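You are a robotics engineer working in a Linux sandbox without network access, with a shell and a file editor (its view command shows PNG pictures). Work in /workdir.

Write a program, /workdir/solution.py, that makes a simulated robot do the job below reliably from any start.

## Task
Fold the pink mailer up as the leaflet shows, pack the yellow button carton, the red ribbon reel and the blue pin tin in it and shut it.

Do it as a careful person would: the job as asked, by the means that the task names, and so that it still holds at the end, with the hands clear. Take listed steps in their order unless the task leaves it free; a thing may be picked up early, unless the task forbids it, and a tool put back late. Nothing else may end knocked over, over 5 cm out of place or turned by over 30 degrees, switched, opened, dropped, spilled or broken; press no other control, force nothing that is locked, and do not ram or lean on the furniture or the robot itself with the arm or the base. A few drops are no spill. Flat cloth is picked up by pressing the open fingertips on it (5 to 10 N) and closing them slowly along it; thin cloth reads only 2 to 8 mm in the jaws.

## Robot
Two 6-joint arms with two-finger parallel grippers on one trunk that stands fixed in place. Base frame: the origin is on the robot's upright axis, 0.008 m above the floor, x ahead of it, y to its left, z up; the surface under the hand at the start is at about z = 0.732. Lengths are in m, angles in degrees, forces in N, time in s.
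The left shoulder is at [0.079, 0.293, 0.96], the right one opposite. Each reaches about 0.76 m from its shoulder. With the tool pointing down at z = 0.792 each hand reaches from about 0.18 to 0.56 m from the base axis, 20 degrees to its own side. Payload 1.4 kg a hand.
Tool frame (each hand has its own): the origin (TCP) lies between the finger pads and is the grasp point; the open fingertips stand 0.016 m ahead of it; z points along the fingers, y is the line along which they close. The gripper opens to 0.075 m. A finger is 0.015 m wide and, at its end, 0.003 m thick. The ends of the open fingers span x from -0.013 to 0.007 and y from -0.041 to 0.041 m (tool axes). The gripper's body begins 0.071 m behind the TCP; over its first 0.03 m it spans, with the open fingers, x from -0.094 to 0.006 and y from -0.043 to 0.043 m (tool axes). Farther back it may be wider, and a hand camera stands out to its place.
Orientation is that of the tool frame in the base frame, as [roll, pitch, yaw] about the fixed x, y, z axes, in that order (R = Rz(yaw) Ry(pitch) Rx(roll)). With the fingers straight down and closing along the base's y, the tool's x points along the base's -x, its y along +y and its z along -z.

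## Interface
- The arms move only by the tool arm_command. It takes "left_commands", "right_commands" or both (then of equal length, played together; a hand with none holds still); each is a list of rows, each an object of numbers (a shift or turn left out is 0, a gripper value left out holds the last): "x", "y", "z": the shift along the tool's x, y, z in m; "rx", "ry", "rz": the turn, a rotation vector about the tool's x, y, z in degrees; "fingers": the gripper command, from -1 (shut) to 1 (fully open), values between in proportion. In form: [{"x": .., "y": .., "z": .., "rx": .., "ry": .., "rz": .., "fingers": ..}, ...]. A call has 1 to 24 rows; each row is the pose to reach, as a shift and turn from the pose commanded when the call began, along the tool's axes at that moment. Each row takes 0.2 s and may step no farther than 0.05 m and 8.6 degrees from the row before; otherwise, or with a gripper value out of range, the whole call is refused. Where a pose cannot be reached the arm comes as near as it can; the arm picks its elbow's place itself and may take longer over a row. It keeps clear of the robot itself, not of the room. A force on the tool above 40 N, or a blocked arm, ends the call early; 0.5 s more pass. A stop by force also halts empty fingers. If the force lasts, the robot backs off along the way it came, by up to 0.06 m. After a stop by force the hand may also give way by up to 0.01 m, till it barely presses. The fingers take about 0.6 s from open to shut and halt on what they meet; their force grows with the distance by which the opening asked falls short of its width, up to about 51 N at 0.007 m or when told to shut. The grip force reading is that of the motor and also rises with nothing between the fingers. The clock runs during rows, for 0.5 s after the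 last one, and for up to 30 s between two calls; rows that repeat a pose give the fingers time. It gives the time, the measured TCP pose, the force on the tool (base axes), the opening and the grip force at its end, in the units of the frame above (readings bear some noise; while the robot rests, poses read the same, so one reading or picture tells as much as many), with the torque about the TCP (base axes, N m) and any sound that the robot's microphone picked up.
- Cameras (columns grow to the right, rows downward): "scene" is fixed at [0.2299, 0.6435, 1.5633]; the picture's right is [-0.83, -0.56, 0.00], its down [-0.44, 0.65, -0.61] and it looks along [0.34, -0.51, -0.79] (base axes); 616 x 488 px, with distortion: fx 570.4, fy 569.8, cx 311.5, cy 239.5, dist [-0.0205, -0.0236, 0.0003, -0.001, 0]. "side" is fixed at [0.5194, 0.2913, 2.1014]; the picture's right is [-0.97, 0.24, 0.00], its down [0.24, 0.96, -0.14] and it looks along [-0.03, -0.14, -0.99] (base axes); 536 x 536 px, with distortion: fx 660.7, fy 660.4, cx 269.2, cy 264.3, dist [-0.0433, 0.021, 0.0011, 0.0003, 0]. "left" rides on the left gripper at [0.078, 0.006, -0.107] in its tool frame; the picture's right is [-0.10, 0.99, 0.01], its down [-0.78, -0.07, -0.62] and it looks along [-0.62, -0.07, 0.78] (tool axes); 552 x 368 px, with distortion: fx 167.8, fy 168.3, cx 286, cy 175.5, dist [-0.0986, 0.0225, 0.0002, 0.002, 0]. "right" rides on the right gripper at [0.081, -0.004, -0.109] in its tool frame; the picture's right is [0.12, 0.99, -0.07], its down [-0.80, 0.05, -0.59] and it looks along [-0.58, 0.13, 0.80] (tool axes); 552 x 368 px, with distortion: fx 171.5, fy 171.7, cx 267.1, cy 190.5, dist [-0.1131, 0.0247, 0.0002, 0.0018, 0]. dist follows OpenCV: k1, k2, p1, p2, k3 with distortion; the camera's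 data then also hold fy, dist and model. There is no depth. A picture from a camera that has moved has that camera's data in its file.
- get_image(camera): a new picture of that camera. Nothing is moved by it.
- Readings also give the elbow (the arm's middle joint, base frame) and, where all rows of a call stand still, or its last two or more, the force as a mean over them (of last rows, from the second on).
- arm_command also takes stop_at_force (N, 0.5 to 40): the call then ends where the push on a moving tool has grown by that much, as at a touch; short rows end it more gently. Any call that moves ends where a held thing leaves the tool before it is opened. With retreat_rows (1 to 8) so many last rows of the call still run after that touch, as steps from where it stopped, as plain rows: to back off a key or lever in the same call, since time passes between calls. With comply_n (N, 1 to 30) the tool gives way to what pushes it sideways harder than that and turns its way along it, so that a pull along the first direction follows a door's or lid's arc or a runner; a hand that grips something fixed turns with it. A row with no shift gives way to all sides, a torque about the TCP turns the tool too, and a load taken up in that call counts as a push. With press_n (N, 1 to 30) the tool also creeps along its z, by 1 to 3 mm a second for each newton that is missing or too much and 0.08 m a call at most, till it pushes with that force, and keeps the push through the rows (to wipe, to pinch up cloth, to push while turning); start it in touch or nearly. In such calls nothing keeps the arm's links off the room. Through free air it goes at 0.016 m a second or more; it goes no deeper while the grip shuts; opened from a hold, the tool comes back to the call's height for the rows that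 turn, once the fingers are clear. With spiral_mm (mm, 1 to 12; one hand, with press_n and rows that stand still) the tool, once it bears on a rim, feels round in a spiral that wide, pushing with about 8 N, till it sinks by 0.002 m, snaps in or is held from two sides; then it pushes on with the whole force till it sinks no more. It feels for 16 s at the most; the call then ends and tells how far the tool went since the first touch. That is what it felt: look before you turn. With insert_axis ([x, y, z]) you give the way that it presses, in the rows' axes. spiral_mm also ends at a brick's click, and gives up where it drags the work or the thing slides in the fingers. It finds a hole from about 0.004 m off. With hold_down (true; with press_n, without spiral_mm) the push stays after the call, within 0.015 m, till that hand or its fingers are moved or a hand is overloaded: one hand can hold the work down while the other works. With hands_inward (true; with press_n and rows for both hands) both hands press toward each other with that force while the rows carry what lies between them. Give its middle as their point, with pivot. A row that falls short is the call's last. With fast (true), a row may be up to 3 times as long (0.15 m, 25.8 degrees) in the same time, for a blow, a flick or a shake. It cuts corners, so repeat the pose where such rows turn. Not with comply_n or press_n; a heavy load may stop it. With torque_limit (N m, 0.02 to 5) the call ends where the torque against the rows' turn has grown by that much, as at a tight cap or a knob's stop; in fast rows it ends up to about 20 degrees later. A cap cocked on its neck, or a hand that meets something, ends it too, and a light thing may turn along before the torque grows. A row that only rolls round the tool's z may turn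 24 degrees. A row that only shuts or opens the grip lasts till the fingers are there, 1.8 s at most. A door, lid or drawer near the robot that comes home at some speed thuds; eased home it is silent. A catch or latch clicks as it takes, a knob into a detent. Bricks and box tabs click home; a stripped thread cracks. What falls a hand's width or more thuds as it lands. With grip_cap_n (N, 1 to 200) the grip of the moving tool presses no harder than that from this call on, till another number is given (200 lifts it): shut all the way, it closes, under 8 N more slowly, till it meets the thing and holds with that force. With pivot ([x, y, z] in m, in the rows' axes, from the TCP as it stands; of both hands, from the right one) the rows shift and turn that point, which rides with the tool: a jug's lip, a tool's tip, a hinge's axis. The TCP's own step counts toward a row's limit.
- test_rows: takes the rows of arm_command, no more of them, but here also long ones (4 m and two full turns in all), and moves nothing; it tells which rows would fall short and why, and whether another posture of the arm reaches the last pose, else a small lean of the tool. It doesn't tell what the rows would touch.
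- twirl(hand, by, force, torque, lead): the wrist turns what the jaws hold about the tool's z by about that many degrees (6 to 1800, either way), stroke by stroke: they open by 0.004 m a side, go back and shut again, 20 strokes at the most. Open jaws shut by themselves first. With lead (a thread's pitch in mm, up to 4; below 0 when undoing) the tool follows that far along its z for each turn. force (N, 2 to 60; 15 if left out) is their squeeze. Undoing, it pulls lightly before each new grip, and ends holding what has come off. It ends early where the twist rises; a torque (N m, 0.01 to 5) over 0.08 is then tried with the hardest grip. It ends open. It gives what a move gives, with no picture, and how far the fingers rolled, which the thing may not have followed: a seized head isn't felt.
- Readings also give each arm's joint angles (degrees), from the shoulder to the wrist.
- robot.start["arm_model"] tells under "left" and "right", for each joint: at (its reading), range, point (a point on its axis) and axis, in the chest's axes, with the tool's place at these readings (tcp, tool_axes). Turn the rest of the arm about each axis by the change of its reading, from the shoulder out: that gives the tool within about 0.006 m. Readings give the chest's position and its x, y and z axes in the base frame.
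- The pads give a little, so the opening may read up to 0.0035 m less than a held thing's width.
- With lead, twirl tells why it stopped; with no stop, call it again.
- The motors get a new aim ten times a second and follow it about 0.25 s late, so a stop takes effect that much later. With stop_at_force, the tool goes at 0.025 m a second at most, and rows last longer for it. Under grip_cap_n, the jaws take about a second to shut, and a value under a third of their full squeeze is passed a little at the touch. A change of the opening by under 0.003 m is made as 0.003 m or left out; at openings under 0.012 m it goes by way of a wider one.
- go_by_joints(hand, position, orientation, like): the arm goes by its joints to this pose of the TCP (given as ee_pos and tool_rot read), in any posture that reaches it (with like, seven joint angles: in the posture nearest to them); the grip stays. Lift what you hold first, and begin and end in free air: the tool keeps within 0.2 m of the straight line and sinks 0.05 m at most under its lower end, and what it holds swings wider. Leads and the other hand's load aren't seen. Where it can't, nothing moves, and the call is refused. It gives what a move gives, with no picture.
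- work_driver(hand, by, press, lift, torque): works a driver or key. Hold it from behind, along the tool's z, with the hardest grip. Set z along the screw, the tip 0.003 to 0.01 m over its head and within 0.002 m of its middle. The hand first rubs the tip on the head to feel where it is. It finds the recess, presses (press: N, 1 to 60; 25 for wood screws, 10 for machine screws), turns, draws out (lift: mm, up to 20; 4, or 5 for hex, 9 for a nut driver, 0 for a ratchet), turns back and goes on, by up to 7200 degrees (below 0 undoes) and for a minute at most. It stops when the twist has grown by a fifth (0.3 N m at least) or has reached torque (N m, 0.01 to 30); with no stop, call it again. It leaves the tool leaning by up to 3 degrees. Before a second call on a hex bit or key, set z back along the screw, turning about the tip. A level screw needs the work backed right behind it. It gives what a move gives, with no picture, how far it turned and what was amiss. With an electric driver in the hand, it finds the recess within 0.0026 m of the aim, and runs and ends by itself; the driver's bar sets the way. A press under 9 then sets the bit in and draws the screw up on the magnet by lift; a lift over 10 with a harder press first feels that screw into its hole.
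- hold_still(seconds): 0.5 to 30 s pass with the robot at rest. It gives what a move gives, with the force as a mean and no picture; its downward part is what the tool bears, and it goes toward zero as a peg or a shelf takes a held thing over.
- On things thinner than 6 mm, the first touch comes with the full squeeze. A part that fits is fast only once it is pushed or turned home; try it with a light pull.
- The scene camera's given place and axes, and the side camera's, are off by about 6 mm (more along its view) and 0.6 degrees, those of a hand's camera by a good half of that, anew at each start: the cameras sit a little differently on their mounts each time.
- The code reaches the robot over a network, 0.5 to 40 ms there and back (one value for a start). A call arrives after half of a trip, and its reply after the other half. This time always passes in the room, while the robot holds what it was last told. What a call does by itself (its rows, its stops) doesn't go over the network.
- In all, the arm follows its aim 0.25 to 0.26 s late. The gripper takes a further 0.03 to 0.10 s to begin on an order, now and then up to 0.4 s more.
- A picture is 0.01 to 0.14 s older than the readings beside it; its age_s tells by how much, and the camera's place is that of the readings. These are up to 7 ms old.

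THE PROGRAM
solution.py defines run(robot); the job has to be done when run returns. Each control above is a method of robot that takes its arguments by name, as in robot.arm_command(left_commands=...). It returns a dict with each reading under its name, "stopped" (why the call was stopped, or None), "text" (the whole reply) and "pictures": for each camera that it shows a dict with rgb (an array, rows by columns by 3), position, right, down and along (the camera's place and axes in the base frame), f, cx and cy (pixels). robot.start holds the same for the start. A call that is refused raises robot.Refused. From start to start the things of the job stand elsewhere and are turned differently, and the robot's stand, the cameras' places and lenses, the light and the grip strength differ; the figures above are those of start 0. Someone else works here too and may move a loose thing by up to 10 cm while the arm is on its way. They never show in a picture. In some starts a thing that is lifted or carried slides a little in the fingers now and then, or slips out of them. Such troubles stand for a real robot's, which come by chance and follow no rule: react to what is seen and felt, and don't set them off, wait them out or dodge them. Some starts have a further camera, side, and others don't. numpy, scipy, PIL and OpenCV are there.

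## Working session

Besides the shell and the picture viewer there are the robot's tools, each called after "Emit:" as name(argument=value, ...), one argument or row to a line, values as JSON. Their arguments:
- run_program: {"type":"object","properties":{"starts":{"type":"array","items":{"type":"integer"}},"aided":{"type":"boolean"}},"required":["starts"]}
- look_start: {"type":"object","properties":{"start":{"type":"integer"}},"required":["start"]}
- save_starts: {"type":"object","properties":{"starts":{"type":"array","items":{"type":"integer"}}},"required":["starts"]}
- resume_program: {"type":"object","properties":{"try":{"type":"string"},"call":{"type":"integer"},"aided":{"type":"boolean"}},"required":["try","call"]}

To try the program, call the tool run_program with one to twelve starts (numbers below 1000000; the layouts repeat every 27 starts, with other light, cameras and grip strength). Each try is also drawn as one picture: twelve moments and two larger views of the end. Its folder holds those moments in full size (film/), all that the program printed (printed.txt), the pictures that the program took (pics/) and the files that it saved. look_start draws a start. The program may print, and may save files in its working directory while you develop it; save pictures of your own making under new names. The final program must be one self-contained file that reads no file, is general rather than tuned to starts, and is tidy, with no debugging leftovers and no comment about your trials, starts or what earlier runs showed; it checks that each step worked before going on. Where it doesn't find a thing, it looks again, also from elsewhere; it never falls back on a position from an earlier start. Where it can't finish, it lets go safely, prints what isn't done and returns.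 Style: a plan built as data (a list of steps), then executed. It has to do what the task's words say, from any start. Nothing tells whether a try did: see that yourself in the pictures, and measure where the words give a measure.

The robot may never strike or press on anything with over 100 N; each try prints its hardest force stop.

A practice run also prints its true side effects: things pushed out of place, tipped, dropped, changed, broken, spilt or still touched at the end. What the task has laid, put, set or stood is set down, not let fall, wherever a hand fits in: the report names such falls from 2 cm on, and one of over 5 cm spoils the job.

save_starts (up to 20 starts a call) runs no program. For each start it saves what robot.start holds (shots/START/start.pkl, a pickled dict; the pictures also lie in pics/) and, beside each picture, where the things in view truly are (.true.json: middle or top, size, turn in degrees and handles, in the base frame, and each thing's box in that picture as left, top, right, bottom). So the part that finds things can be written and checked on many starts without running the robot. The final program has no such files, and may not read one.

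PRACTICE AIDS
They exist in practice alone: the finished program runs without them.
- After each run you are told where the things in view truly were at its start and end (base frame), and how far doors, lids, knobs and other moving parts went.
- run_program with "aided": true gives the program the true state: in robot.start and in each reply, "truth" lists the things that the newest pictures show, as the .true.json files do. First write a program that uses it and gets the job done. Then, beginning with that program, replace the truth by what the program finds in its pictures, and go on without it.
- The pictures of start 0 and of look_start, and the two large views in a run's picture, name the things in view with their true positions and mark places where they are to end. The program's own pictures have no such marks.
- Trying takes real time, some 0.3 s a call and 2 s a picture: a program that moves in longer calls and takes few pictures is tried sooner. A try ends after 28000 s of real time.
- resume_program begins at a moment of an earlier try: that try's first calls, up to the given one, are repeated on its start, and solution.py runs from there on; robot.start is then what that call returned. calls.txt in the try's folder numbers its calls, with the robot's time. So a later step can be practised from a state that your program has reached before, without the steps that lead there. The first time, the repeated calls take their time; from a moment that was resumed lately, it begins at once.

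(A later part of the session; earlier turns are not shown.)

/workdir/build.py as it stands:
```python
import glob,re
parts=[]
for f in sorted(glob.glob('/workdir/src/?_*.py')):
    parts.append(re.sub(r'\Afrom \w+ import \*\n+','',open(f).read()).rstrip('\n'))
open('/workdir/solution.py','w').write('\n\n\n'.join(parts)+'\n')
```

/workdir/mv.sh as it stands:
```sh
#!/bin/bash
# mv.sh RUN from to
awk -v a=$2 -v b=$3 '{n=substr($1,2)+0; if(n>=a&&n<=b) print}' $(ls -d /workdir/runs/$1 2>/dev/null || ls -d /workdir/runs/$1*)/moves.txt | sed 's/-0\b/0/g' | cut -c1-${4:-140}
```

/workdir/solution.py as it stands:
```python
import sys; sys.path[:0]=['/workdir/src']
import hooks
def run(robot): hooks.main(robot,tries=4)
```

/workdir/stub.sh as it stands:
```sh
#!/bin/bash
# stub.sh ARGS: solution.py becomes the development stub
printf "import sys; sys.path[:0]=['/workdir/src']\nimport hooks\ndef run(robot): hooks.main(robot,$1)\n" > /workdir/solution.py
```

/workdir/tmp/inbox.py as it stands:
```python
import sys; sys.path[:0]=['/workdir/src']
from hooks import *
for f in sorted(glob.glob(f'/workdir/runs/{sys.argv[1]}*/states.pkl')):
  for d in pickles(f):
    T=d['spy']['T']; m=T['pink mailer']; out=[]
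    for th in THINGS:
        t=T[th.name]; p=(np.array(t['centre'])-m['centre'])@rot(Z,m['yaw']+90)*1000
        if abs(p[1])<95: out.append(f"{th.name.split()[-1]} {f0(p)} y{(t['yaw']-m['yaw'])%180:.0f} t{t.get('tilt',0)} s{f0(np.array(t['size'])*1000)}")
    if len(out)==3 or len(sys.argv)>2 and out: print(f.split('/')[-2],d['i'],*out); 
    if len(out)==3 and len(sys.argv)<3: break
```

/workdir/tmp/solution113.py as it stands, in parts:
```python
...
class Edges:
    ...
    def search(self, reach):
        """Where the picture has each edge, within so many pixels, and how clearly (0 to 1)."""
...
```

```bash
cd /workdir && python3 build.py && cp solution.py tmp/solution114.py && ./stub.sh "tries=4"; tail -22 runs/114_start37/log.txt | cut -c1-260; echo; tail -14 runs/114_start27/log.txt | cut -c1-260; echo;  tail -10 runs/114_start39/log.txt | cut -c1-260; ls runs/114_start37 runs/114_start37/film
```

```text
#1086 810s   look q0.87 1.1,2.8,0.2
#1086 810s [24] fold_wing right ok 381,105,3 Rwing=92
#1096 816s   look q0.88 2.3,1.9,0.4
#1153 851s [25] fold_wing left ok 381,102,3 Lwing=93
#1170 878s [26] bend_tuck left ok 384,101,2 tuck=59
#1180 884s   look q0.83 2.1,2.0,0.2
#1278 955s   look q0.63 -2.1,1.3,0.7 tuck 86/52
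#1278 955s [27] shut_lid right FAIL the lid crease stands at 59 degrees 387,102,2 lid=54 tuck=52
#1282 955s   look q0.88 -1.4,1.4,0.5 Lwing 103/93 Rwing 104/92
#1290 963s   look q0.84 -1.4,1.5,0.2 Lwing 104/93 Rwing 103/92
#1372 1025s   look q0.64 -1.1,1.2,-0.1 tuck 86/52 Lwing 104/93 Rwing 105/92
#1372 1025s [27] shut_lid right FAIL the lid crease stands at 59 degrees 391,107,1
#1376 1025s   look q0.87 -0.5,1.0,-0.1 Lwing 103/93 Rwing 106/92
#1384 1034s   look q0.83 -0.3,1.1,-0.7 Lwing 103/93 Rwing 105/92
#1464 1096s   look q0.60 -0.3,1.7,0.5 tuck 86/56 Lwing 104/93 Rwing 106/92
#1464 1096s [27] shut_lid right FAIL the lid crease stands at 59 degrees 374,107,-1 tuck=56
#1468 1096s   look q0.88 -0.4,2.0,0.5 Lwing 104/93 Rwing 105/92
#1476 1104s   look q0.86 -0.3,2.0,0.2 Lwing 104/93 Rwing 105/92
#1490 1115s [27] shut_lid right FAIL Trouble('a hand was held up on its way')['shut_lid:89', 'lower_lid:76', 'follow:179'] 374,107,-2
#1506 1126s   look q0.88 -1.2,1.3,-0.1 Lwing 103/93 Rwing 105/92
#1506 1126s GAVE UP
#1506 1126s end real 2270 cpu 132

#1046 800s [21] pack right ok 389,103,5
#1050 800s [22] pack right ok 389,103,5
#1054 800s [23] pack right ok 389,103,5
#1115 845s [24] fold_wing right ok 389,104,5 Rwing=92
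#1182 886s [25] fold_wing left ok 388,102,5 Lwing=88
#1199 912s [26] bend_tuck left ok 392,100,3 tuck=60
#1307 988s   look q0.86 -0.2,0.2,-0.3 front 97/89 tuck 90/98
#1307 988s [27] shut_lid right FAIL the lid crease stands at 85 degrees 362,94,4 lid=80 tuck=98
#1311 988s   look q0.86 0.0,0.2,-0.3 front 102/89 tuck 90/98
#1331 1022s   look q0.89 -1.5,0.3,-0.2 front 101/89 tuck 90/98
#1331 1022s [27] shut_lid right FAIL the lid crease stands at 85 degrees 362,95,4
#1335 1022s   look q0.89 -2.0,0.3,-0.1 tuck 91/98
#1353 1054s [27] shut_lid right ok 362,97,4 lid=84 tuck=95
#1353 1054s end real 2125 cpu 124

#1196 910s   look q0.87 2.9,0.2,-0.2
#1266 972s   look q0.87 -0.3,-0.1,0.8 tuck 86/98
#1266 972s [27] shut_lid right FAIL the lid crease stands at 84 degrees 388,4,-5 lid=79 tuck=98
#1270 972s   look q0.87 -0.3,-0.2,0.7 tuck 86/98
#1288 1004s   look q0.86 0.1,0.3,0.6 tuck 86/98
#1288 1004s [27] shut_lid right FAIL the lid crease stands at 84 degrees 389,7,-5
#1292 1004s   look q0.85 0.1,0.4,0.6 tuck 86/98
#1310 1038s   look q0.89 0.4,-0.3,0.5 lid 101/92
#1310 1038s [27] shut_lid right ok 391,8,-5 lid=92 tuck=88
#1310 1038s end real 2148 cpu 122
runs/114_start37:
cal.txt
calls.txt
film
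film.png
log.txt
looks.pkl
moves.txt
pics
printed.txt
solution.py
states.pkl
table.pkl

runs/114_start37/film:
00_0s.png
01_164s.png
02_365s.png
03_522s.png
04_632s.png
05_740s.png
06_810s.png
07_878s.png
08_955s.png
09_1025s.png
10_1095s.png
11_1126s.png
```

```bash
cd /workdir && cat src/e_hand.py src/f_job.py
```

```text
from d_vision import *


# ---------------------------------------------------------------- moving a hand

ROW_TIME = .2
ROW_KEYS = ('x', 'y', 'z', 'rx', 'ry', 'rz', 'fingers')
TRUNK = np.array([(x, y, 832, 20) for x in (110, 150) for y in range(-400, 401, 25)])


def leaning(yaw, pitch, lean):
    """Tool axes. At yaw 0 the jaws close along v and the camera is toward the robot; at yaw -90
    it is outward. Pitch tips the wrist toward the robot, lean tips it outward."""
    return rot(Y, -pitch) @ rot(X, -lean) @ rot(Z, yaw) @ np.diag([-1, 1, -1])


@dataclass(eq=False)
class Way:
    """A pose of the fingertips, their gap, and the force (N) and torque (N m) to exert there."""
    place: tuple
    axes: np.ndarray
    gap: float = 0
    force: tuple = (0, 0, 0)
    torque: tuple = (0, 0, 0)

    def but(self, shift=0, **changes):
        return replace(self, place=np.add(self.place, shift), **changes)

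    def back(self, distance):
        """Drawn back along the fingers, exerting nothing."""
        return Way(self.place - distance * self.axes[:, 2], self.axes, self.gap)

    def turned(self, by, about):
        return replace(self, place=about + rotation(by) @ (self.place - about), axes=rotation(by) @ self.axes)


def one_finger(place, axes, gap, toward, force=0 * Z, torque=0 * Z):
    """The pose with one fingertip at the place and the other on the given side of it."""
    half = np.sign(axes[:, 1] @ toward) * axes[:, 1] * gap / 2
    return Way(place + half, axes, gap, force, cross(force, half) / 1000 + torque)


PARK = Way((0, 190, 130), leaning(0, 20, 20))


class Hand(Arm):
    """Drives a soft arm: the joints are sent past their aim by as much as they will lag."""

    def __init__(self, job, side):
        super().__init__(job.robot.start, side)
        self.job, self.side, self.sign = job, side, 1 if side == 'left' else -1
        self.mirror = np.diag([1, self.sign, 1])
        self.sent, self.in_step = tool_pose(job.robot.start, side), True
        self.goal, self.readings, self.gap, self.width = self.home, self.home, 75, 75
        self.running, self.load, self.bias = np.zeros((3, 6))
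        self.holding = None

    @property
    def other(self):
        return self.job.hands[OTHER[self.side]]

    @property
    def angles(self):
        return self.readings + self.errors['play'] * self.running

    @property
    def lag(self):
        return norm(self.true(self.goal)[0] - self.true(self.angles)[0])

    @property
    def frame(self):
        return rot(Z, self.job.frame.yaw) @ self.mirror

    def in_room(self, way):
        return self.job.frame.origin + self.frame @ way.place, self.frame @ way.axes @ self.mirror

    def from_room(self, tip, axes, gap=0):
        return Way((tip - self.job.frame.origin) @ self.frame, self.frame.T @ axes @ self.mirror, gap)

    def here(self):
        return self.from_room(*self.true(self.goal)[:2], self.gap)

    def posture(self, way):
        """The joint angles that come nearest to a pose, and by how much they miss it."""
        tip, axes = self.in_room(way)
        starts = (np.r_[self.home[:5], roll] for roll in (0, -90, 90))
        return min((self.solve(tip, axes, start) for start in starts), key=lambda found: found[1])

    def rows(self, track):
        """The command for a track of (joint angles, gap, further angles that bear the load)."""
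        start, start_axes = self.sent
        rows = []
        for (goal, self.gap, self.load), (coming, _, _) in zip(track, track[1:] + track[-1:]):
            self.running, self.goal = np.clip(self.running + (goal - self.goal) / .15, -1, 1), goal
            haste = (coming - goal) * (0, 0, 0, .8, .6, .6)
            aim = goal + self.load + self.lead(goal, self.running) + haste
            tip, axes, _, _ = self.chain(np.clip(aim, *self.limits + [[.5], [-.5]]))
            self.sent = tip - TIP * axes[:, 2], axes
            row = np.r_[(self.sent[0] - start) @ start_axes / 1000, turn(start_axes.T @ axes),
                        np.clip(self.gap / 37.5 - 1, -1, 1)]
            rows.append(dict(zip(ROW_KEYS, row.tolist())))
        return rows

    def reach(self, tip, axes, angles):
        angles, miss = self.solve(tip, axes, angles)
        if miss > 10:
            raise OutOfReach(f'the {self.side} hand cannot reach that far')
        return angles

    def bearing(self, way, angles):
        """How far the joints must be sent past their aim to exert a pose's force and torque."""
        tip, _, pivots, spindles = self.true(angles)
        moments = cross(tip - pivots, self.frame @ way.force) / 1000 + self.sign * self.frame @ way.torque
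        return dot(moments, spindles) / STIFFNESS + self.bias

    def track(self, ways, speed=50, spin=35, keep=False):
        """Straight lines through the poses. keep: the bias that was learnt goes on."""
        self.bias = self.bias * keep
        (tip, axes, _, _), angles, gap, load = self.true(self.goal), self.goal, self.gap, self.load
        track = []
        for way in ways:
            end, end_axes = self.in_room(way)
            swing = turn(end_axes @ axes.T)
            time = max(norm(end - tip) / speed, norm(swing) / spin, abs(way.gap - gap) / 100,
                       abs(self.reach(end, end_axes, angles) - angles)[2] / 40,
                       norm(self.bearing(way, angles) - load) / 45)
            shares = np.linspace(0, 1, int(time / ROW_TIME) + 2)[1:]
            path = [angles := self.reach(tip + s * (end - tip), rotation(s * swing) @ axes, angles)
                    for s in shares]
            end_load = self.bearing(way, angles)
            track += [(step, gap + s * (way.gap - gap), load + s * (end_load - load))
                      for step, s in zip(path, shares)]
            tip, axes, gap, load = end, end_axes, way.gap, end_load
        return track

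    def go(self, *ways, grip=None, **how):
        self.job.play({self: self.track(ways, **how)}, grip)

    def swing(self, way):
        """Through free air to a pose, curving round the mailer, the other arm and the trunk."""
        (tip, axes), start = self.in_room(way), self.true(self.goal)[0]
        change = self.reach(tip, axes, self.posture(way)[0]) - self.goal
        rods = self.other.rods(self.other.angles, self.other.width)
        balls = np.vstack([TRUNK, self.job.mailer.balls()] + [
            np.c_[rods[:, :3] * s + rods[:, 3:6] * (1 - s), rods[:, 6]] for s in np.linspace(0, 1, 6)])

        def path(bulge, shares):
            for s in shares:
                angles = self.goal + s * change
                place = start + s * (tip - start) + np.sin(np.pi * s) * self.frame @ bulge
                yield self.solve(place, self.true(angles)[1], angles)[0]

        def risk(bulge):
            return norm(bulge) + sum(max(0, 25 - clearance(self.rods(angles, way.gap), balls)) ** 2
                                     for angles in path(bulge, np.arange(.1, 1, .115)))

        bulge = 0 * Z if risk(0 * Z) < 50 else min(product((0, -50), (0, 60), (0, 60)), key=risk)
        count = max(*abs(change) / (6, 6, 6, 7, 7, 9), norm(tip - start) / 35) + norm(bulge) / 25 + 3
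        shares = (1 - np.cos(np.linspace(0, np.pi, int(count))[1:])) / 2
        self.bias = 0 * self.bias
        self.job.play({self: [(angles, self.gap + s * (way.gap - self.gap), (1 - s) * self.load)
                              for angles, s in zip(path(bulge, shares), shares)]})

    def creep(self, way):
        """Comes to a pose with every joint running one way, and takes out the lag on the way."""
        end = self.reach(*self.in_room(way), self.goal)
        change, run_up = end - self.goal, np.array([.4, .4, .4, .8, .8, .8])
        far = end - np.sign(change) * np.maximum(abs(change), 2.5 * run_up)
        near = end - np.sign(change) * np.maximum(.35 * abs(change), run_up)
        path = np.r_[np.linspace(self.goal, far, 3)[1:], np.linspace(far, near, 6)[1:]]
        self.job.play({self: [(angles, way.gap, 0 * end) for angles in path]})
        self.bias = np.clip(self.goal - self.angles, -2 * run_up, 2 * run_up)
        self.job.play({self: [(near + s * (end - near), way.gap, s * self.bias) for s in (.25, .5, .75, 1)]})

    def follow(self, ways, limit=12, within=5, grip=None):
        """Goes from pose to pose against a load, leaning in by as much as the fingertips lag."""
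        for way in ways:
            for _ in range(4):
                self.go(way, speed=60, keep=True, grip=grip)
                lag, (tip, _, pivots, spindles) = self.goal - self.angles, self.true(self.angles)
                give = np.hstack([cross(spindles, tip - pivots), 50 * spindles]) / 1000 / STIFFNESS[:, None]
                if norm(np.linalg.lstsq(give, self.load + lag, rcond=.02)[0][:3]) > limit:
                    raise Trouble(f'the {self.side} hand is caught on something')
                self.bias = self.bias + .6 * lag
                if self.lag < within:
                    break
                self.running = np.clip(self.running + lag / .3, -1, 1)

    def press(self, way, force):
        self.go(way, *(way.but(force=-share * force * Z) for share in (.3, .65, 1)))
        self.running = 0 * self.running
        self.job.play({self: [(self.goal, self.gap, self.load)]})

    def park(self):
        if norm(self.here().place - PARK.place) > 15:
            self.swing(PARK)
        if not self.in_step:
            self.job.take(self.job.robot.go_by_joints(
                hand=self.side, position=(self.sent[0] / 1000).tolist(),
                orientation=Rotation.from_matrix(self.sent[1]).as_euler('xyz', degrees=True).tolist()))
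            self.in_step = True

    def let_go(self):
        """Stops pushing, opens the jaws if they hold something, backs off and parks."""
        self.goal, self.load = self.angles, self.goal + self.load - self.angles
        here = self.here()
        free = here.but(gap=min(self.width + 30, 75) if self.width > self.gap + 1 else self.gap)
        self.holding = None
        self.go(here, here, free)
        with suppress(OutOfReach):
            self.go(free.back(50).but(50 * Z), speed=100)
        self.park()
from e_hand import *


# ---------------------------------------------------------------- the robot and what it knows

class Job:
    """Both hands, the cameras, and the mailer as it was last seen."""

    def __init__(self, robot):
        self.robot = robot
        self.hands = {side: Hand(self, side) for side in HANDS}
        self.poses = {name: pose_of(picture) for name, picture in robot.start['pictures'].items()}
        self.casts = dict.fromkeys(self.poses, 0)
        self.mailer = self.frame = self.spot = self.table = None
        self.loose = set()      # the creases that are broken in and free to swing
        self.fallen = set()     # the things that have slipped, and are to be set down anew
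        self.clicks = 0

    def take(self, reply):
        for side, hand in self.hands.items():
            hand.readings = np.array(reply[f'{side}_joint angles'])[JOINTS]
            hand.width = 1000 * reply[f'{side}_grip_width']
        self.clicks += str(reply.get('heard')).count('click')
        return reply

    def wait(self, seconds):
        self.take(self.robot.hold_still(seconds=seconds))

    def command(self, tracks, grip):
        before = {hand: dict(vars(hand)) for hand in tracks}
        rows = {f'{hand.side}_commands': hand.rows(track) for hand, track in tracks.items()}
        try:
            if 'fall short' in (verdict := self.robot.test_rows(**rows)['text']):
                raise Trouble(verdict)
            return self.take(self.robot.arm_command(**rows, fast=True, **{'grip_cap_n': grip} if grip else {}))
        except (Trouble, self.robot.Refused) as refusal:
            for hand, state in before.items():
                vars(hand).update(state)
            raise OutOfReach(str(refusal)) from refusal

    def play(self, tracks, grip=None):
        """Runs the hands' tracks together."""
        count, done = max(map(len, tracks.values())), 0
        tracks = {hand: track + track[-1:] * (count - len(track)) for hand, track in tracks.items()}
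        while done < count:
            reply = self.command({hand: track[done:done + 24] for hand, track in tracks.items()}, grip)
            stopped = reply['stopped'] or ''
            halted = [hand for side, hand in self.hands.items()
                      if stopped or f'{side} hand out of reach' in reply['text']]
            for hand in halted:
                tracks.setdefault(hand, [(hand.goal, hand.gap, hand.load)] * count)
                hand.sent, hand.in_step = tool_pose(reply, hand.side), False
                hand.goal, hand.load = hand.angles, 0 * hand.load
            if 'left the tool' in stopped:
                done += int(stopped.split()[3]) - 1
            elif halted or max(hand.lag for hand in tracks) > 35:
                raise Trouble(stopped or 'a hand was held up on its way')
            else:
                done += 24

    def view(self, name, slack=None):
        picture = self.robot.get_image(camera=name)['pictures'][name]
        rods = np.vstack([hand.rods(hand.angles, hand.width)[2 * (side == name):]
                          for side, hand in self.hands.items()])
        if name in self.hands:
            pose, usual = self.hands[name].camera(self.hands[name].angles), (.4, 1.2)
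        else:
            pose, usual = self.poses[name], (.02, .3)
        return View(picture, pose, slack or usual, rods, self.casts[name])

    def expect(self, folds):
        self.mailer = self.mailer.folded(folds)
        self.loose |= set(folds)

    def settle(self, folds):
        self.mailer = self.mailer.folded(folds)
        self.loose -= set(folds)

    def look(self, *in_doubt):
        """Finds the mailer anew, and tries all angles for the folds that are in doubt."""
        views = [self.view(name) for name in self.poses]
        slack = np.r_[10, 10, 5, [4 * (name in self.loose) for name in self.mailer.folds]]

        def recognise(mailer):
            mailer, quality, _ = fit(mailer, views, slack, (16, 10, 6, 4, 2))
            for name in in_doubt:
                mailer, quality, _ = fit(scan_fold(mailer, views, name), views, slack, (10, 6, 4, 2))
            return mailer, quality

        found = recognise(self.mailer)
        if found[1] < .6:
            found = max(found, recognise(scan_place(self.mailer, views, 120, 36)), key=lambda f: f[1])
        if found[1] < .35:
            raise Trouble('the mailer is not in sight')
        self.mailer = self.frame = found[0]
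        return views

    def check(self, margin=12):
        """Looks once more just before a touch, in case the mailer has been moved."""
        before = self.frame
        self.look()
        if self.frame.apart(before) > margin:
            raise Trouble('the mailer has been moved')
```

```bash
cd /workdir && python3 - <<'E'
from PIL import Image
ims=[Image.open(p) for p in ['runs/114_start37/film/08_955s.png']]
print(ims[0].size)
import glob
print(sorted(glob.glob('runs/114_start27/film/*')), sorted(glob.glob('runs/114_start39/film/*')))
print(sorted(glob.glob('runs/114_start37/pics/*'))[-30:])
E
cat tmp/pv.py; ./mv.sh 114_start37 1171 1278
```

```text
(640, 400)
['runs/114_start27/film/00_0s.png', 'runs/114_start27/film/01_163s.png', 'runs/114_start27/film/02_328s.png', 'runs/114_start27/film/03_472s.png', 'runs/114_start27/film/04_605s.png', 'runs/114_start27/film/05_689s.png', 'runs/114_start27/film/06_757s.png', 'runs/114_start27/film/07_818s.png', 'runs/114_start27/film/08_861s.png', 'runs/114_start27/film/09_924s.png', 'runs/114_start27/film/10_989s.png', 'runs/114_start27/film/11_1054s.png'] ['runs/114_start39/film/00_0s.png', 'runs/114_start39/film/01_117s.png', 'runs/114_start39/film/02_325s.png', 'runs/114_start39/film/03_431s.png', 'runs/114_start39/film/04_603s.png', 'runs/114_start39/film/05_657s.png', 'runs/114_start39/film/06_765s.png', 'runs/114_start39/film/07_833s.png', 'runs/114_start39/film/08_877s.png', 'runs/114_start39/film/09_916s.png', 'runs/114_start39/film/10_1005s.png', 'runs/114_start39/film/11_1038s.png']
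['runs/114_start37/pics/953_right.json', 'runs/114_start37/pics/953_right.png', 'runs/114_start37/pics/954_left.json', 'runs/114_start37/pics/954_left.png', 'runs/114_start37/pics/955_side.json', 'runs/114_start37/pics/955_side.png', 'runs/114_start37/pics/972_scene.json', 'runs/114_start37/pics/972_scene.png', 'runs/114_start37/pics/973_right.json', 'runs/114_start37/pics/973_right.png', 'runs/114_start37/pics/974_left.json', 'runs/114_start37/pics/974_left.png', 'runs/114_start37/pics/975_side.json', 'runs/114_start37/pics/975_side.png', 'runs/114_start37/pics/990_scene.json', 'runs/114_start37/pics/990_scene.png', 'runs/114_start37/pics/991_right.json', 'runs/114_start37/pics/991_right.png', 'runs/114_start37/pics/992_left.json', 'runs/114_start37/pics/992_left.png', 'runs/114_start37/pics/993_side.json', 'runs/114_start37/pics/993_side.png', 'runs/114_start37/pics/996_scene.json', 'runs/114_start37/pics/996_scene.png', 'runs/114_start37/pics/997_right.json', 'runs/114_start37/pics/997_right.png', 'runs/114_start37/pics/998_left.json', 'runs/114_start37/pics/998_left.png', 'runs/114_start37/pics/999_side.json', 'runs/114_start37/pics/999_side.png']
"""pv.py run:n:cam ... -> tmp/a.png (plain pictures)"""
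import sys; sys.path[:0]=['/workdir/tmp']
from lk import *
ims=[]
for a in sys.argv[1:]:
    run,n,cam=a.split(':'); d=min(looks(run),key=lambda d:abs(d['n']-int(n)))
    for v in views(run,d):
        if v.name==cam:
            im=v.picture['rgb'][...,::-1]
            if cam not in HANDS:
                x,y=np.clip(v.project(d['after'].origin+(40,-80,30))-(165,110),0,np.array(im.shape[1::-1])-(330,220)).astype(int); im=im[y:y+220,x:x+330]
            ims.append(cv2.resize(im,(480,320),interpolation=cv2.INTER_CUBIC))
while len(ims)%3: ims.append(0*ims[0])
cv2.imwrite('tmp/a.png',np.vstack([np.hstack(ims[i:i+3]) for i in range(0,len(ims),3)]))
#1172 hold:20 r -61,35,32 e0,-2,3 f0,0,-1 g33 c-1,0,0,0 
#1174 hold:20 r -58,69,118 e2,-2,2 f0,0,0 g33 c-1,0,0,0 
#1176 hold:20 r 2,190,132 e2,0,2 f0,0,0 g0 c-1,0,0,0 
#1182 lower_lid:70 l -54,121,169 e0,1,-1 f0,0,1 g0 c-2,-2,0,0 
#1184 lower_lid:71 r 65,94,233 e0,-1,1 f0,0,0 g64 c-2,-2,0,0 
#1190 lower_lid:73 l -15,32,148 e-1,2,-2 f0,-1,0 g0 c-1,0,0,0 
#1192 lower_lid:74 r 65,3,214 e0,-2,9 f1,0,-2 g64 c-1,0,0,0 
#1194 lower_lid:76 r 55,7,188 e-3,2,-4 f0,0,0 g64 c-1,0,0,0 lid=3 tuck=66
#1196 lower_lid:76 r 45,5,186 e0,0,-1 f0,0,-1 g64 c-1,0,0,0 tuck=71
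#1198 lower_lid:76 r 39,6,178 e1,1,-1 f0,0,-2 g64 c-1,0,0,0 lid=6 tuck=78
#1200 lower_lid:76 r 38,6,168 e-1,1,-5 f1,1,-2 g64 c-1,0,0,0 tuck=91
#1202 lower_lid:76 r 39,6,167 e-1,1,-5 f0,1,-1 g64 c-1,0,0,0 
#1204 lower_lid:76 r 39,7,167 e0,2,-5 f0,0,-1 g64 c-1,0,0,0 
#1206 lower_lid:76 r 40,4,173 e1,-1,0 f0,1,-1 g64 c-1,0,0,0 tuck=87
#1208 lower_lid:76 r 42,4,168 e2,-1,2 f1,1,-2 g64 c-1,0,0,0 tuck=93
#1210 lower_lid:77 l -53,182,150 e1,2,0 f0,-1,0 g0 c-1,0,0,0 
#1212 lower_lid:78 r 17,3,161 e-7,-2,4 f0,1,-2 g45 c-1,0,0,0 lid=12 tuck=96
#1214 lower_lid:78 r 23,1,162 e-1,-4,5 f0,1,-2 g42 c-1,0,0,0 lid=9 tuck=99
#1216 lower_lid:78 r 23,1,161 e-1,-4,4 f0,2,-3 g42 c-1,0,0,0 
#1218 lower_lid:78 r 22,1,159 e-1,-4,2 f0,3,-2 g42 c-1,0,0,0 tuck=104
#1220 lower_lid:78 r 16,5,147 e6,0,3 f0,1,-3 g45 c-1,-1,0,0 lid=14 tuck=112
#1222 lower_lid:78 r 16,5,147 e6,0,3 f-1,1,-3 g45 c-1,-1,0,0 
#1224 lower_lid:78 r 15,5,146 e5,0,2 f-1,1,-3 g45 c-1,-1,0,0 
#1226 lower_lid:78 r 14,5,147 e4,0,2 f-2,1,-3 g46 c-1,-1,0,0 
#1228 lower_lid:78 r 3,5,138 e5,0,6 f0,0,-5 g46 c-1,-1,0,0 lid=23
#1230 lower_lid:78 r 2,5,136 e4,0,4 f0,0,-5 g46 c-1,-1,0,0 
#1232 lower_lid:78 r -1,5,134 e1,0,2 f-1,0,-5 g46 c-1,-1,0,0 lid=27
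#1234 lower_lid:78 r -16,5,117 e-4,0,-3 f0,0,-5 g46 c-1,-1,0,0 lid=42
#1236 lower_lid:78 r -25,6,102 e-4,1,-5 f2,-1,-5 g46 c-1,-1,0,0 lid=53
#1238 lower_lid:78 r -25,6,102 e-4,1,-5 f2,0,-4 g45 c-1,-1,0,0 
#1240 lower_lid:78 r -24,6,102 e-4,1,-5 f2,0,-4 g45 c-1,-2,0,0 
#1242 lower_lid:78 r -19,7,104 e1,2,-2 f2,0,-3 g45 c6,-3,0,0 tuck=109
#1244 lower_lid:78 r -20,8,93 e7,3,1 f0,0,-3 g46 c14,-3,0,-1 lid=60 tuck=105
#1246 lower_lid:78 r -21,7,93 e6,2,1 f-1,1,-2 g45 c14,-3,0,-1 
#1248 lower_lid:78 r -21,7,94 e6,2,2 f-2,1,-1 g45 c14,-3,0,-1 
#1250 lower_lid:78 r -24,6,94 e3,1,2 f-1,1,-2 g45 c12,-2,0,0 
#1252 lower_lid:78 r -25,0,91 e6,-5,14 f1,-2,-5 g46 c15,2,0,-1 
#1254 lower_lid:78 r -25,0,91 e6,-5,14 f2,-3,-7 g45 c15,2,0,-1 
#1256 lower_lid:78 r -26,-1,91 e5,-6,14 f3,-4,-9 g45 c15,2,0,-1 
#1258 lower_lid:78 r -26,-1,90 e5,-6,13 f4,-5,-10 g46 c15,2,0,-1 
#1260 shut_lid:90 r -65,8,66 e-12,3,-12 f-2,-1,-6 g72 c5,-2,0,-1 lid=86 tuck=51
#1262 shut_lid:94 r -62,9,66 e0,4,-6 f-2,-1,-2 g72 c5,-1,0,-1 
#1264 shut_lid:94 r -62,2,63 e7,-3,2 f-2,1,-5 g72 c5,-1,0,-1 
#1266 shut_lid:94 r -62,4,61 e7,-1,0 f-2,2,-10 g72 c5,-1,0,-1 
#1269 shut_lid:96 r -36,96,171 e-1,1,-2 f-1,0,1 g72 c5,-1,0,-1 lid=54
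#1271 shut_lid:97 l -1,190,129 e-1,0,-1 f0,0,0 g0 c5,-1,0,-1 
#1273 shut_lid:98 r -1,192,129 e-1,2,-1 f0,0,0 g30 c5,-1,0,-1 
```

```bash
cd /workdir && ./mv.sh 114_start27 1235 1360 | cut -d' ' -f1,2,4-; echo; ./mv.sh 114_start39 1215 1320 | cut -d' ' -f1,2,4-
```

```text
#1235 lower_lid:76 39,5,180 e0,0,7 f1,0,-5 g64 c0,-1,0,0 tuck=79
#1237 lower_lid:76 41,4,169 e1,-1,-4 f0,1,-3 g64 c0,-1,0,0 tuck=102
#1239 lower_lid:76 42,5,164 e2,0,-1 f1,0,-4 g64 c0,-1,0,0 tuck=106
#1241 lower_lid:77 -54,182,149 e0,2,-1 f-1,0,1 g0 c0,-1,0,0 
#1243 lower_lid:78 17,9,148 e-6,4,-9 f0,1,-2 g42 c-9,-2,0,-1 lid=9 tuck=121
#1245 lower_lid:78 20,6,153 e-3,1,-4 f0,1,-2 g42 c-10,0,0,0 lid=6
#1247 lower_lid:78 21,6,153 e-3,1,-4 f0,1,-1 g42 c-10,0,0,0 
#1249 lower_lid:78 21,7,153 e-2,2,-4 f0,1,-1 g42 c-10,0,0,0 tuck=119
#1251 lower_lid:78 15,5,155 e5,0,10 f1,-1,-3 g45 c-10,0,0,0 tuck=114
#1253 lower_lid:78 12,5,150 e2,0,5 f0,-1,-4 g45 c-10,0,0,0 lid=10
#1255 lower_lid:78 11,5,144 e1,0,0 f0,-1,-3 g45 c-10,0,0,0 tuck=120
#1257 lower_lid:78 5,3,135 e7,-2,3 f0,0,-3 g45 c-10,0,0,0 lid=16 tuck=128
#1259 lower_lid:78 6,4,134 e8,-1,2 f-1,0,-3 g45 c-10,0,0,0 
#1261 lower_lid:78 3,4,134 e5,-1,2 f-1,1,-3 g45 c-13,0,0,0 
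#1263 lower_lid:78 1,4,134 e2,-1,2 f-1,1,-3 g45 c-16,0,0,0 
#1265 lower_lid:78 -10,3,126 e2,-2,6 f0,-1,-4 g45 c-16,0,0,0 lid=23
#1267 lower_lid:78 -10,3,126 e2,-2,6 f1,0,-5 g45 c-16,0,0,0 
#1269 lower_lid:78 -11,3,120 e1,-2,0 f0,0,-4 g45 c-16,0,0,0 lid=26 tuck=132
#1271 lower_lid:78 -19,4,107 e1,-1,1 f1,0,-4 g45 c-24,0,0,0 lid=31 tuck=135
#1273 lower_lid:78 -26,4,98 e1,-1,6 f4,-3,-7 g45 c-23,0,0,0 lid=41
#1275 lower_lid:78 -25,2,97 e2,-3,5 f4,-2,-7 g45 c-22,1,0,0 
#1277 lower_lid:78 -22,3,96 e5,-2,4 f4,-1,-6 g46 c-21,2,0,1 
#1279 lower_lid:78 -23,3,96 e4,-2,4 f5,-1,-5 g46 c-21,2,0,1 
#1281 lower_lid:78 -27,2,84 e4,-3,7 f2,-2,-7 g46 c-18,1,0,2 lid=53
#1283 lower_lid:78 -27,1,83 e4,-4,7 f2,-1,-6 g46 c-18,1,0,2 
#1285 lower_lid:78 -28,2,82 e3,-3,5 f3,-1,-6 g46 c-18,1,0,2 
#1287 lower_lid:78 -28,2,81 e2,-3,4 f3,-1,-5 g46 c-18,1,0,2 lid=56
#1289 shut_lid:90 -64,7,73 e-12,2,-4 f-2,1,-6 g72 c-29,-5,0,1 lid=80 tuck=98
#1291 shut_lid:94 -66,0,74 e-4,-5,2 f-1,1,-4 g71 c-29,-5,0,1 
#1293 shut_lid:94 -58,-3,70 e11,-8,9 f-2,2,-5 g72 c-29,-5,0,1 
#1295 shut_lid:94 -54,-1,66 e15,-6,5 f-3,4,-10 g72 c-29,-5,0,1 
#1298 shut_lid:96 -34,97,172 e0,2,-1 f0,-1,0 g71 c-30,-5,0,1 
#1300 shut_lid:97 0,191,131 e0,1,1 f0,-1,0 g0 c-30,-5,0,1 
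#1302 shut_lid:98 -3,191,128 e-3,1,-2 f0,0,1 g16 c-30,-5,0,1 
#1313 - -1,190,130 e-1,0,0 f0,-1,0 g0 c0,0,0,0 
#1315 shut_lid:92 -36,3,144 e-1,-2,1 f0,1,0 g72 c0,0,0,0 
#1317 shut_lid:94 -59,1,77 e3,-4,5 f0,1,-5 g72 c1,0,0,0 
#1319 shut_lid:94 -54,-4,73 e15,-9,12 f-2,2,-6 g72 c1,0,0,0 
#1321 shut_lid:94 -51,-2,69 e18,-7,8 f-3,3,-10 g72 c1,0,0,0 
#1324 shut_lid:96 -34,95,173 e1,0,0 f0,0,0 g72 c1,0,0,0 
#1326 shut_lid:98 -1,190,129 e-1,0,-1 f0,0,1 g17 c1,0,0,0 
#1337 shut_lid:92 -35,4,144 e1,-1,1 f0,1,0 g72 c2,0,0,0 
#1339 shut_lid:94 -67,14,63 e-4,9,-9 f-1,0,-3 g72 c2,0,0,0 lid=91 tuck=88
#1341 shut_lid:94 -65,11,61 e4,6,0 f-1,-2,-8 g72 c3,3,0,0 
#1343 shut_lid:94 -66,13,58 e3,8,-3 f-1,-1,-13 g72 c3,3,0,0 
#1346 shut_lid:96 -34,96,172 e1,1,0 f0,0,0 g72 c3,3,0,0 lid=84 tuck=95
#1348 shut_lid:98 -1,191,128 e-1,1,-2 f0,0,1 g17 c3,3,0,0 

#1216 lower_lid:76 39,6,170 e0,1,-3 f0,1,-2 g64 c-1,0,0,-1 tuck=88
#1218 lower_lid:76 41,6,165 e1,1,-1 f1,1,-3 g64 c-1,0,0,-1 tuck=98
#1220 lower_lid:77 -55,180,149 e-1,0,-1 f-1,1,1 g0 c-1,0,0,-1 
#1222 lower_lid:78 17,5,157 e-7,0,0 f1,1,-3 g48 c-1,0,0,-1 lid=10 tuck=100
#1224 lower_lid:78 18,6,156 e-5,1,-1 f1,1,-3 g42 c-2,0,0,-1 tuck=105
#1226 lower_lid:78 21,5,157 e-3,0,0 f1,1,-3 g41 c-2,0,0,-1 
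#1228 lower_lid:78 16,5,148 e6,0,4 f1,-1,-4 g44 c-1,0,0,-1 tuck=112
#1230 lower_lid:78 15,5,147 e5,0,3 f0,-1,-4 g44 c-1,0,0,-1 lid=13
#1232 lower_lid:78 14,4,146 e4,-1,2 f0,-1,-4 g45 c-1,0,0,-1 
#1234 lower_lid:78 5,4,136 e7,-1,4 f0,-1,-5 g45 c-2,0,0,-1 lid=20 tuck=118
#1236 lower_lid:78 5,4,136 e7,-1,4 f0,-2,-5 g45 c-2,0,0,-1 
#1238 lower_lid:78 1,4,134 e3,-1,2 f0,-1,-5 g45 c-2,0,0,-1 lid=24
#1240 lower_lid:78 -12,5,121 e0,0,2 f1,-2,-6 g45 c-2,0,0,-1 lid=35
#1242 lower_lid:78 -23,4,105 e-2,-1,-1 f2,-1,-5 g45 c-1,1,0,-1 lid=48
#1244 lower_lid:78 -28,4,90 e-2,-1,-2 f0,0,-3 g45 c1,2,0,-1 lid=60 tuck=114
#1246 lower_lid:78 -31,7,75 e-1,2,-1 f2,-2,-2 g45 c4,-1,0,-1 lid=70
#1248 shut_lid:90 -56,6,76 e-3,1,-2 f-1,0,-3 g72 c-2,-3,0,-3 lid=79 tuck=98
#1250 shut_lid:94 -57,2,76 e5,-3,4 f-1,0,-4 g72 c-2,-3,0,-3 
#1252 shut_lid:94 -56,-4,72 e13,-9,11 f0,2,-7 g72 c-2,-3,0,-3 
#1254 shut_lid:94 -57,-2,70 e12,-7,9 f-1,2,-13 g72 c-2,-3,0,-3 
#1257 shut_lid:96 -35,96,173 e0,1,0 f0,-1,0 g72 c-2,-3,0,-3 
#1259 shut_lid:97 -1,191,130 e-1,1,0 f0,0,0 g0 c-2,-3,0,-3 
#1261 shut_lid:98 1,191,130 e1,1,0 f0,-1,0 g17 c-2,-3,0,-3 
#1272 shut_lid:92 -36,2,142 e0,-3,0 f0,2,1 g72 c0,0,0,-1 
#1274 shut_lid:94 -59,2,76 e3,-3,4 f0,0,-6 g72 c1,2,0,-1 
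#1276 shut_lid:94 -55,-4,72 e14,-9,11 f-1,2,-7 g72 c1,2,0,-1 
#1278 shut_lid:94 -54,-3,69 e15,-8,8 f-2,4,-10 g72 c1,2,0,-1 
#1281 shut_lid:96 -36,95,172 e-1,0,-1 f0,1,0 g72 c1,2,0,-1 
#1283 shut_lid:98 0,189,131 e0,-1,1 f0,1,-1 g25 c1,2,0,-1 
#1294 shut_lid:92 -37,3,143 e-2,-2,0 f1,2,0 g72 c0,0,0,-1 
#1296 shut_lid:94 -68,13,63 e-6,8,-9 f-1,0,-2 g72 c0,0,0,-1 lid=90 tuck=89
#1298 shut_lid:94 -68,11,60 e1,6,-2 f1,-2,-9 g72 c1,1,0,-1 
#1300 shut_lid:94 -68,12,58 e1,7,-3 f0,-1,-15 g72 c1,1,0,-1 
#1303 shut_lid:96 -34,96,171 e0,1,-1 f0,0,0 g72 c1,2,0,-1 
#1305 shut_lid:98 0,189,130 e0,-1,0 f0,1,0 g32 c1,2,0,-1 
```

```bash
cd /workdir && python3 tmp/pv.py 114_start37:1278:scene 114_start37:1278:right 114_start37:1278:left 114_start27:1307:scene 114_start27:1307:right 114_start27:1307:left 114_start39:1310:scene 114_start39:1310:right 114_start39:1310:left; python3 tmp/inbox.py 114 2>&1 | tail -40
```

```text
114_start27 22 carton 4,-55,9 y88 t0 s76,48,16 reel 24,44,9 y33 t0 s54,54,16 tin -10,1,9 y13 t0 s47,47,16
114_start30 22 carton 10,-55,10 y87 t0 s66,42,17 reel 27,44,10 y31 t0 s51,51,17 tin -9,2,9 y80 t0 s50,50,16
114_start31 22 carton 8,-56,10 y88 t0 s65,41,16 reel 15,49,11 y63 t0 s49,49,18 tin -11,4,10 y118 t0 s50,50,17
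114_start34 22 carton 3,-53,10 y86 t0 s75,47,16 reel 11,44,10 y166 t0 s50,50,18 tin -13,3,17 y127 t24 s46,46,15
114_start37 22 carton 7,-54,9 y88 t0 s68,43,15 reel 20,43,9 y138 t0 s56,56,16 tin -11,10,18 y3 t24 s51,51,16
114_start39 22 carton 7,-56,10 y89 t0 s72,45,17 reel 21,43,10 y126 t0 s55,55,16 tin -12,6,18 y170 t23 s45,45,17
114_start43 22 carton 3,-54,10 y88 t0 s75,47,16 reel 21,43,11 y81 t0 s49,49,18 tin -12,1,9 y35 t0 s44,44,16
114_start44 22 carton 4,-54,9 y88 t0 s74,47,15 reel 21,45,10 y110 t0 s49,49,17 tin -14,3,9 y148 t0 s50,50,15
114_start47 22 carton 8,-55,10 y88 t0 s70,44,17 reel 24,44,9 y164 t0 s50,50,16 tin -12,1,10 y135 t0 s44,44,17
114_start49 22 carton 6,-57,10 y86 t0 s69,43,17 reel 25,42,10 y133 t0 s54,54,16 tin -12,4,10 y154 t0 s45,45,16
114_start50 22 carton 9,-56,9 y87 t0 s71,45,15 reel 21,43,10 y178 t0 s51,51,17 tin -5,5,18 y36 t24 s50,50,16
114_start51 22 carton 4,-53,9 y86 t0 s72,45,16 reel 17,44,10 y112 t0 s49,49,17 tin -12,3,9 y15 t0 s48,48,16
```

View /workdir/tmp/a.png

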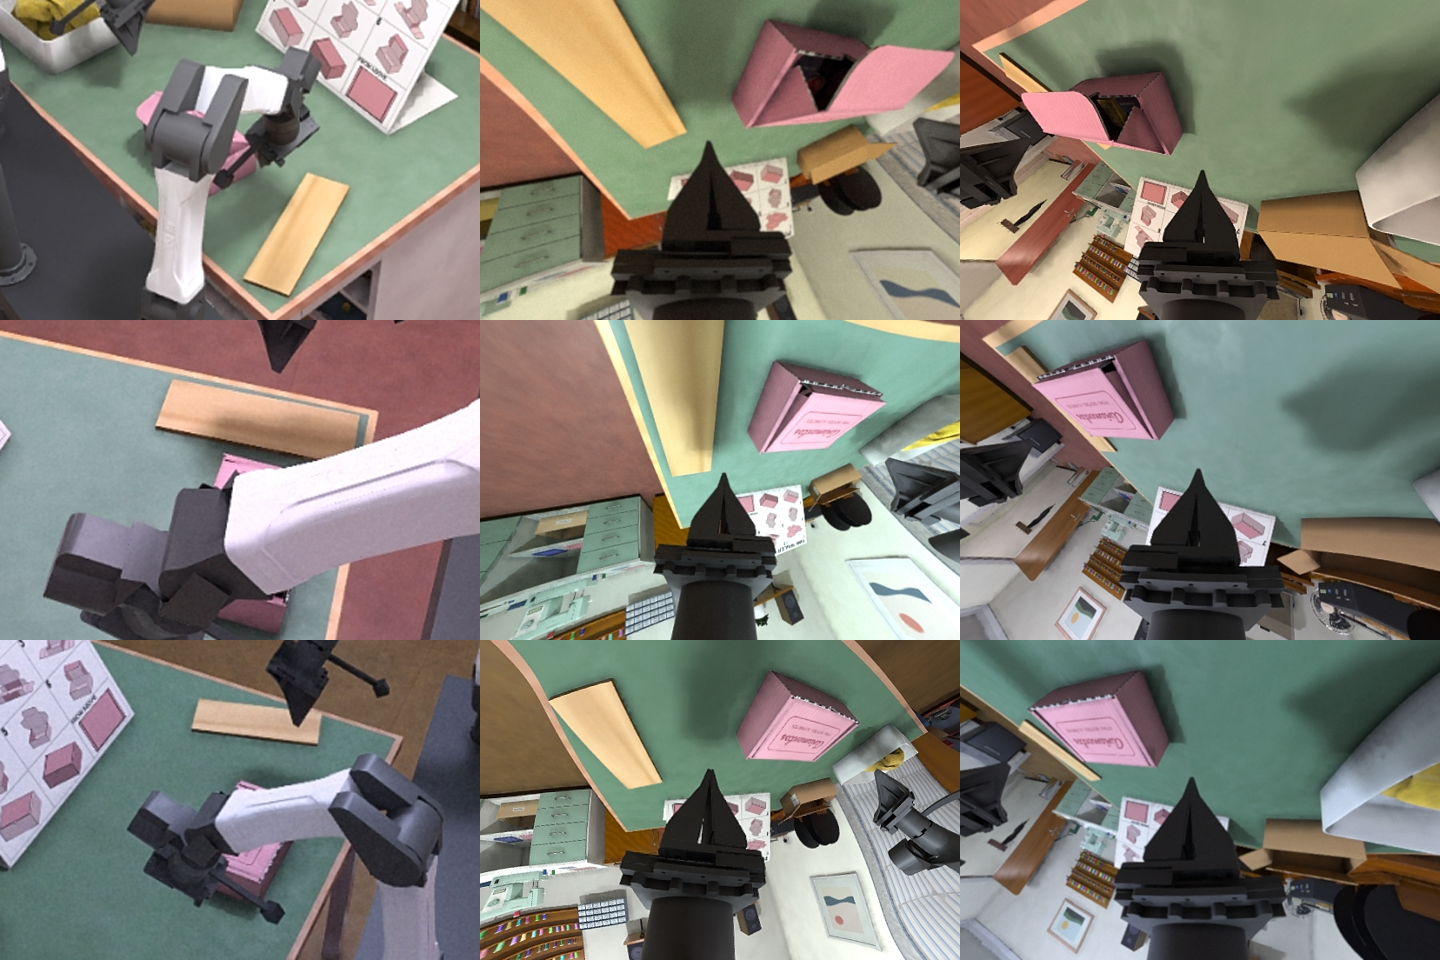

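```bash
cd /workdir && cat > tmp/lidstat.py <<'E'
import sys,glob,re
for pat in sys.argv[1:]:
  for d in sorted(glob.glob(f'/workdir/runs/{pat}*')):
    try: L=open(d+'/moves.txt').read().splitlines()
    except: continue
    out=[];st={}
    for l in L:
        f=dict(re.findall(r'(\w+)=(-?\d+)',l)); st.update(f)
        if ('shut_lid' in l or 'lower_lid' in l or 'press_lid' in l or 'open_lid' in l) and ({'lid','tuck','Lwing','Rwing','front','back'}&set(f)) and (int(st.get('lid',0))>45 or out):
            c=re.search(r' c(-?\d+),',l)
            out.append(('S' if 'lower_lid' not in l else '')+f"{st.get('lid')}/{st.get('tuck')}"+(f"[{c.group(1)}]" if c and abs(int(c.group(1)))>4 else '')+''.join(f' {k}{v}' for k,v in f.items() if k not in('lid','tuck')))
    if out: print(d.split('/')[-1].replace('start',''),'w',st.get('Lwing'),st.get('Rwing'),'f',st.get('front'),'b',st.get('back'),'|',' '.join(out))
E
python3 tmp/lidstat.py 10 11; cat src/c_mailer.py | sed -n 1,70p
```

```text
100_12 w 88 89 f 90 b 89 | S50/118 S59/118 S69/118 S86/101 S90/101 S67/104 S67/108[6] S86/101 S92/101 S68/104
101_12 w None None f None b None | 46/120 56/120 70/117 S89/91 S89/88
102_20 w 93 90 f 90 b 89 | 50/117 54/121 54/126 57/126 S57/121 S34/95 S30/73[-52] 30/79[12] 30/75[16] 35/75[16] 38/75[16] 45/75[16] 45/83[18] 45/88[19] 55/88[18] 62/91[18] 70/91[22] S79/73[21] Ltop74 S50/73[21] 53/73[8] 58/73[11] 61/73[22] 68/77[27] 72/77[32] 72/74[32] S76/74[30] S76/77[33] S76/81[38] S70/81[41] S40/72[62]
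102_24 w 90 92 f 90 b 89 | 47/120[-5] 58/120[-5] 71/117 S80/98[-7] 66/104[17] 72/104[16] S81/98[11] 72/102[13] 77/102[13] 77/99[13] S81/99[12]
105_6 w 90 92 f 90 b 89 | 54/126[-8] 66/126[-7] S85/94[-20] S89/90[-25]
109_13 w 92 92 f 90 b 90 | 54/128[-7] 66/128[-6] S85/94[-25] S91/88[-29]
109_23 w 92 90 f 90 b 89 | 53/117 67/117 S89/90[-5]
109_26 w 90 91 f 90 b 89 | 57/115 69/115[5] S87/93 S90/93 S90/88
109_9 w 90 90 f 90 b 89 | 54/120 68/120 S89/90[-10]
111_18 w 89 91 f 90 b 90 | 49/112 59/112 70/110[6] S91/88
111_19 w 90 89 f 90 b 89 | 50/133[-20] 59/133[-17] S88/91[-34] S91/88[-35]
111_28 w 92 90 f 89 b 89 | 46/123 57/123 70/119 S88/92[-13] S91/88[-13]
111_33 w 89 91 f 90 b 90 | 50/113 59/113 67/113[6] S88/91 S92/88
111_38 w 89 91 f 90 b 89 | 58/124 68/124 S87/92[-12] S91/89[-13]
111_41 w 90 93 f 90 b 89 | 50/132[-14] 62/132[-13] S83/96[-24] S90/89[-25]
111_42 w 92 94 f 90 b 89 | 47/122[-7] 57/122[-6] 68/122 S82/96[-18] S90/90[-23]
111_5 w 93 88 f 90 b 90 | 53/111 60/108[5] 69/108[9] S89/91 S92/88
112_2 w 93 91 f None b 89 | 49/115 60/115 70/111 S91/88
114_27 w 88 92 f 90 b 89 | 53/135[-18] 56/135[-18] S80/98[-29] S91/88 S84/95
114_30 w 88 93 f 90 b 89 | 54/128[-8] 68/128[-6] S82/96[-13] S90/90[-14]
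114_31 w 91 92 f 90 b 89 | 54/124 65/124 S83/96[-18] S87/92[-19] S91/88[-19]
114_34 w 89 93 f 90 b 89 | 55/122 68/122 S87/92[-12] S92/88[-11]
114_37 w 93 92 f 90 b 89 | 53/112 53/109[6] 60/105[14] S86/51[5] S54/51[5] 54/54 54/57 60/57 71/57 78/57 86/57 S86/52 Rtop93 S86/46 S54/52 54/57 60/57 68/57 83/57 86/57 S86/53[-19] S54/56[-18]
114_39 w 88 93 f 89 b 89 | 48/118 60/114 70/114 S79/98 S90/89
114_43 w 91 90 f 89 b 89 | 54/124[-7] 67/124 S84/95[-21] S88/92[-23] S92/88[-22]
114_44 w 92 88 f 90 b 89 | 56/124[-5] 66/124 S88/92[-13] S91/88[-13]
114_47 w 94 90 f 90 b 90 | 47/117 59/117 69/114 S84/95[-17] S89/91[-22] S92/88[-22]
114_49 w 93 89 f 89 b 89 | 56/119 67/119 S89/90[-9]
114_50 w 90 89 f 90 b 89 | 46/116 57/116 70/110[5] S91/88
114_51 w 88 90 f 90 b 90 | 47/116 56/116 Lwing88 67/116[6] 67/113[6] 70/110[5] S91/88
from b_arm import *


# ---------------------------------------------------------------- the mailer

HALF_CARD = 1.5
ROLLED = 90, 93, 87     # the three creases of a finished side wall


def side_folds(side):
    return [f'{side} {part}' for part in ('outer', 'top', 'inner')]


def die_cut():
    """name -> (parent, point on the crease, crease axis, outline), all on the flat blank."""
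    def both(half):
        return half + [(u, -v) for u, v in reversed(half)]

    panels = {
        'base': (None, 0 * X, Z, both([(-59, 93.3), (59, 93.3)])),
        'front': ('base', -59 * X, Y,
                  both([(-59, 90), (-121.3, 90), (-121.3, 10.5), (-113.8, 7.5), (-110.6, 1)])),
        'back': ('base', 59 * X, -Y, both([(59, 90), (122.2, 90)])),
        'lid': ('back', 122.2 * X, -Y, both([(122.2, 82), (236.8, 82)])),
        'tuck': ('lid', 236.8 * X, -Y,
                 both([(236.8, 77), (273, 76.6), (282.5, 73.3), (289.8, 66.5), (293.2, 57)]))}
    for side, sign in zip(HANDS, (1, -1)):
        for name, parent, outline in (
                ('front ear', 'front', [(-62.5, 90), (-62.5, 139.5), (-66, 143), (-103.6, 143),
                                        (-117.7, 118), (-119.3, 90)]),
                ('back ear', 'back', [(62.5, 90), (62.5, 139.5), (66, 143), (104.5, 143),
                                      (118.5, 118), (120.3, 90)]),
                ('outer', 'base', [(-60.5, 93.3), (-60.5, 156.4), (60.5, 156.4), (60.5, 93.3)]),
                ('top', f'{side} outer', [(-56, 156.4), (-56, 163), (56, 163), (56, 156.4)]),
                ('inner', f'{side} top', [(-56, 163), (-53.4, 222.7), (53.4, 222.7), (56, 163)]),
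                ('wing', 'lid', [(125, 82), (127, 92), (133.5, 103.3), (147, 118), (172.6, 134.6),
                                 (211.6, 134.6), (229.8, 82)])):
            panels[f'{side} {name}'] = (parent, sign * outline[0][1] * Y, sign * X,
                                        [(u, sign * v) for u, v in outline])
    return panels


class Blank:
    """The panels' shapes: which panel lies where, points along their edges and inside them."""

    def __init__(self):
        panels = die_cut()
        self.names = list(panels)
        self.creases = [(self.names.index(parent), point, axis)
                        for parent, point, axis, _ in panels.values() if parent]
        self.carries = np.eye(len(panels), dtype=bool)
        for i, (parent, _, _) in enumerate(self.creases, 1):
            self.carries[:, i] |= self.carries[:, parent]
        self.chart = np.full((1280, 1280), 255, np.uint8)
        edges = []
        for i, (_, _, _, outline) in enumerate(panels.values()):
            cv2.fillPoly(self.chart, [np.int32(np.round(2 * np.array(outline))) + 640], i)
            corners = np.c_[outline, np.zeros(len(outline))]
            sides = np.roll(corners, -1, 0) - corners
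            up = unit(cross(corners, sides).sum(0))
            for corner, side in zip(corners, sides):
                count = int(norm(side) / 4)
                edges += [(i, corner + (k + .5) / count * side, cross(unit(side), up))
                          for k in range(count)]
        panel, point, normal = map(np.array, zip(*edges))
        plain = (abs(point[:, 1]) < 222) | (abs(abs(point[:, 0]) - 31) > 15)
        self.panel, self.point, self.normal = panel[plain], point[plain], normal[plain]
        self.cut = self.panel_at(self.point + 1.5 * self.normal) == 255
        grid = np.array(list(product(range(-110, 290, 20), range(-210, 220, 20), [0.])))
        self.inside = grid[self.panel_at(grid) < 255]
```

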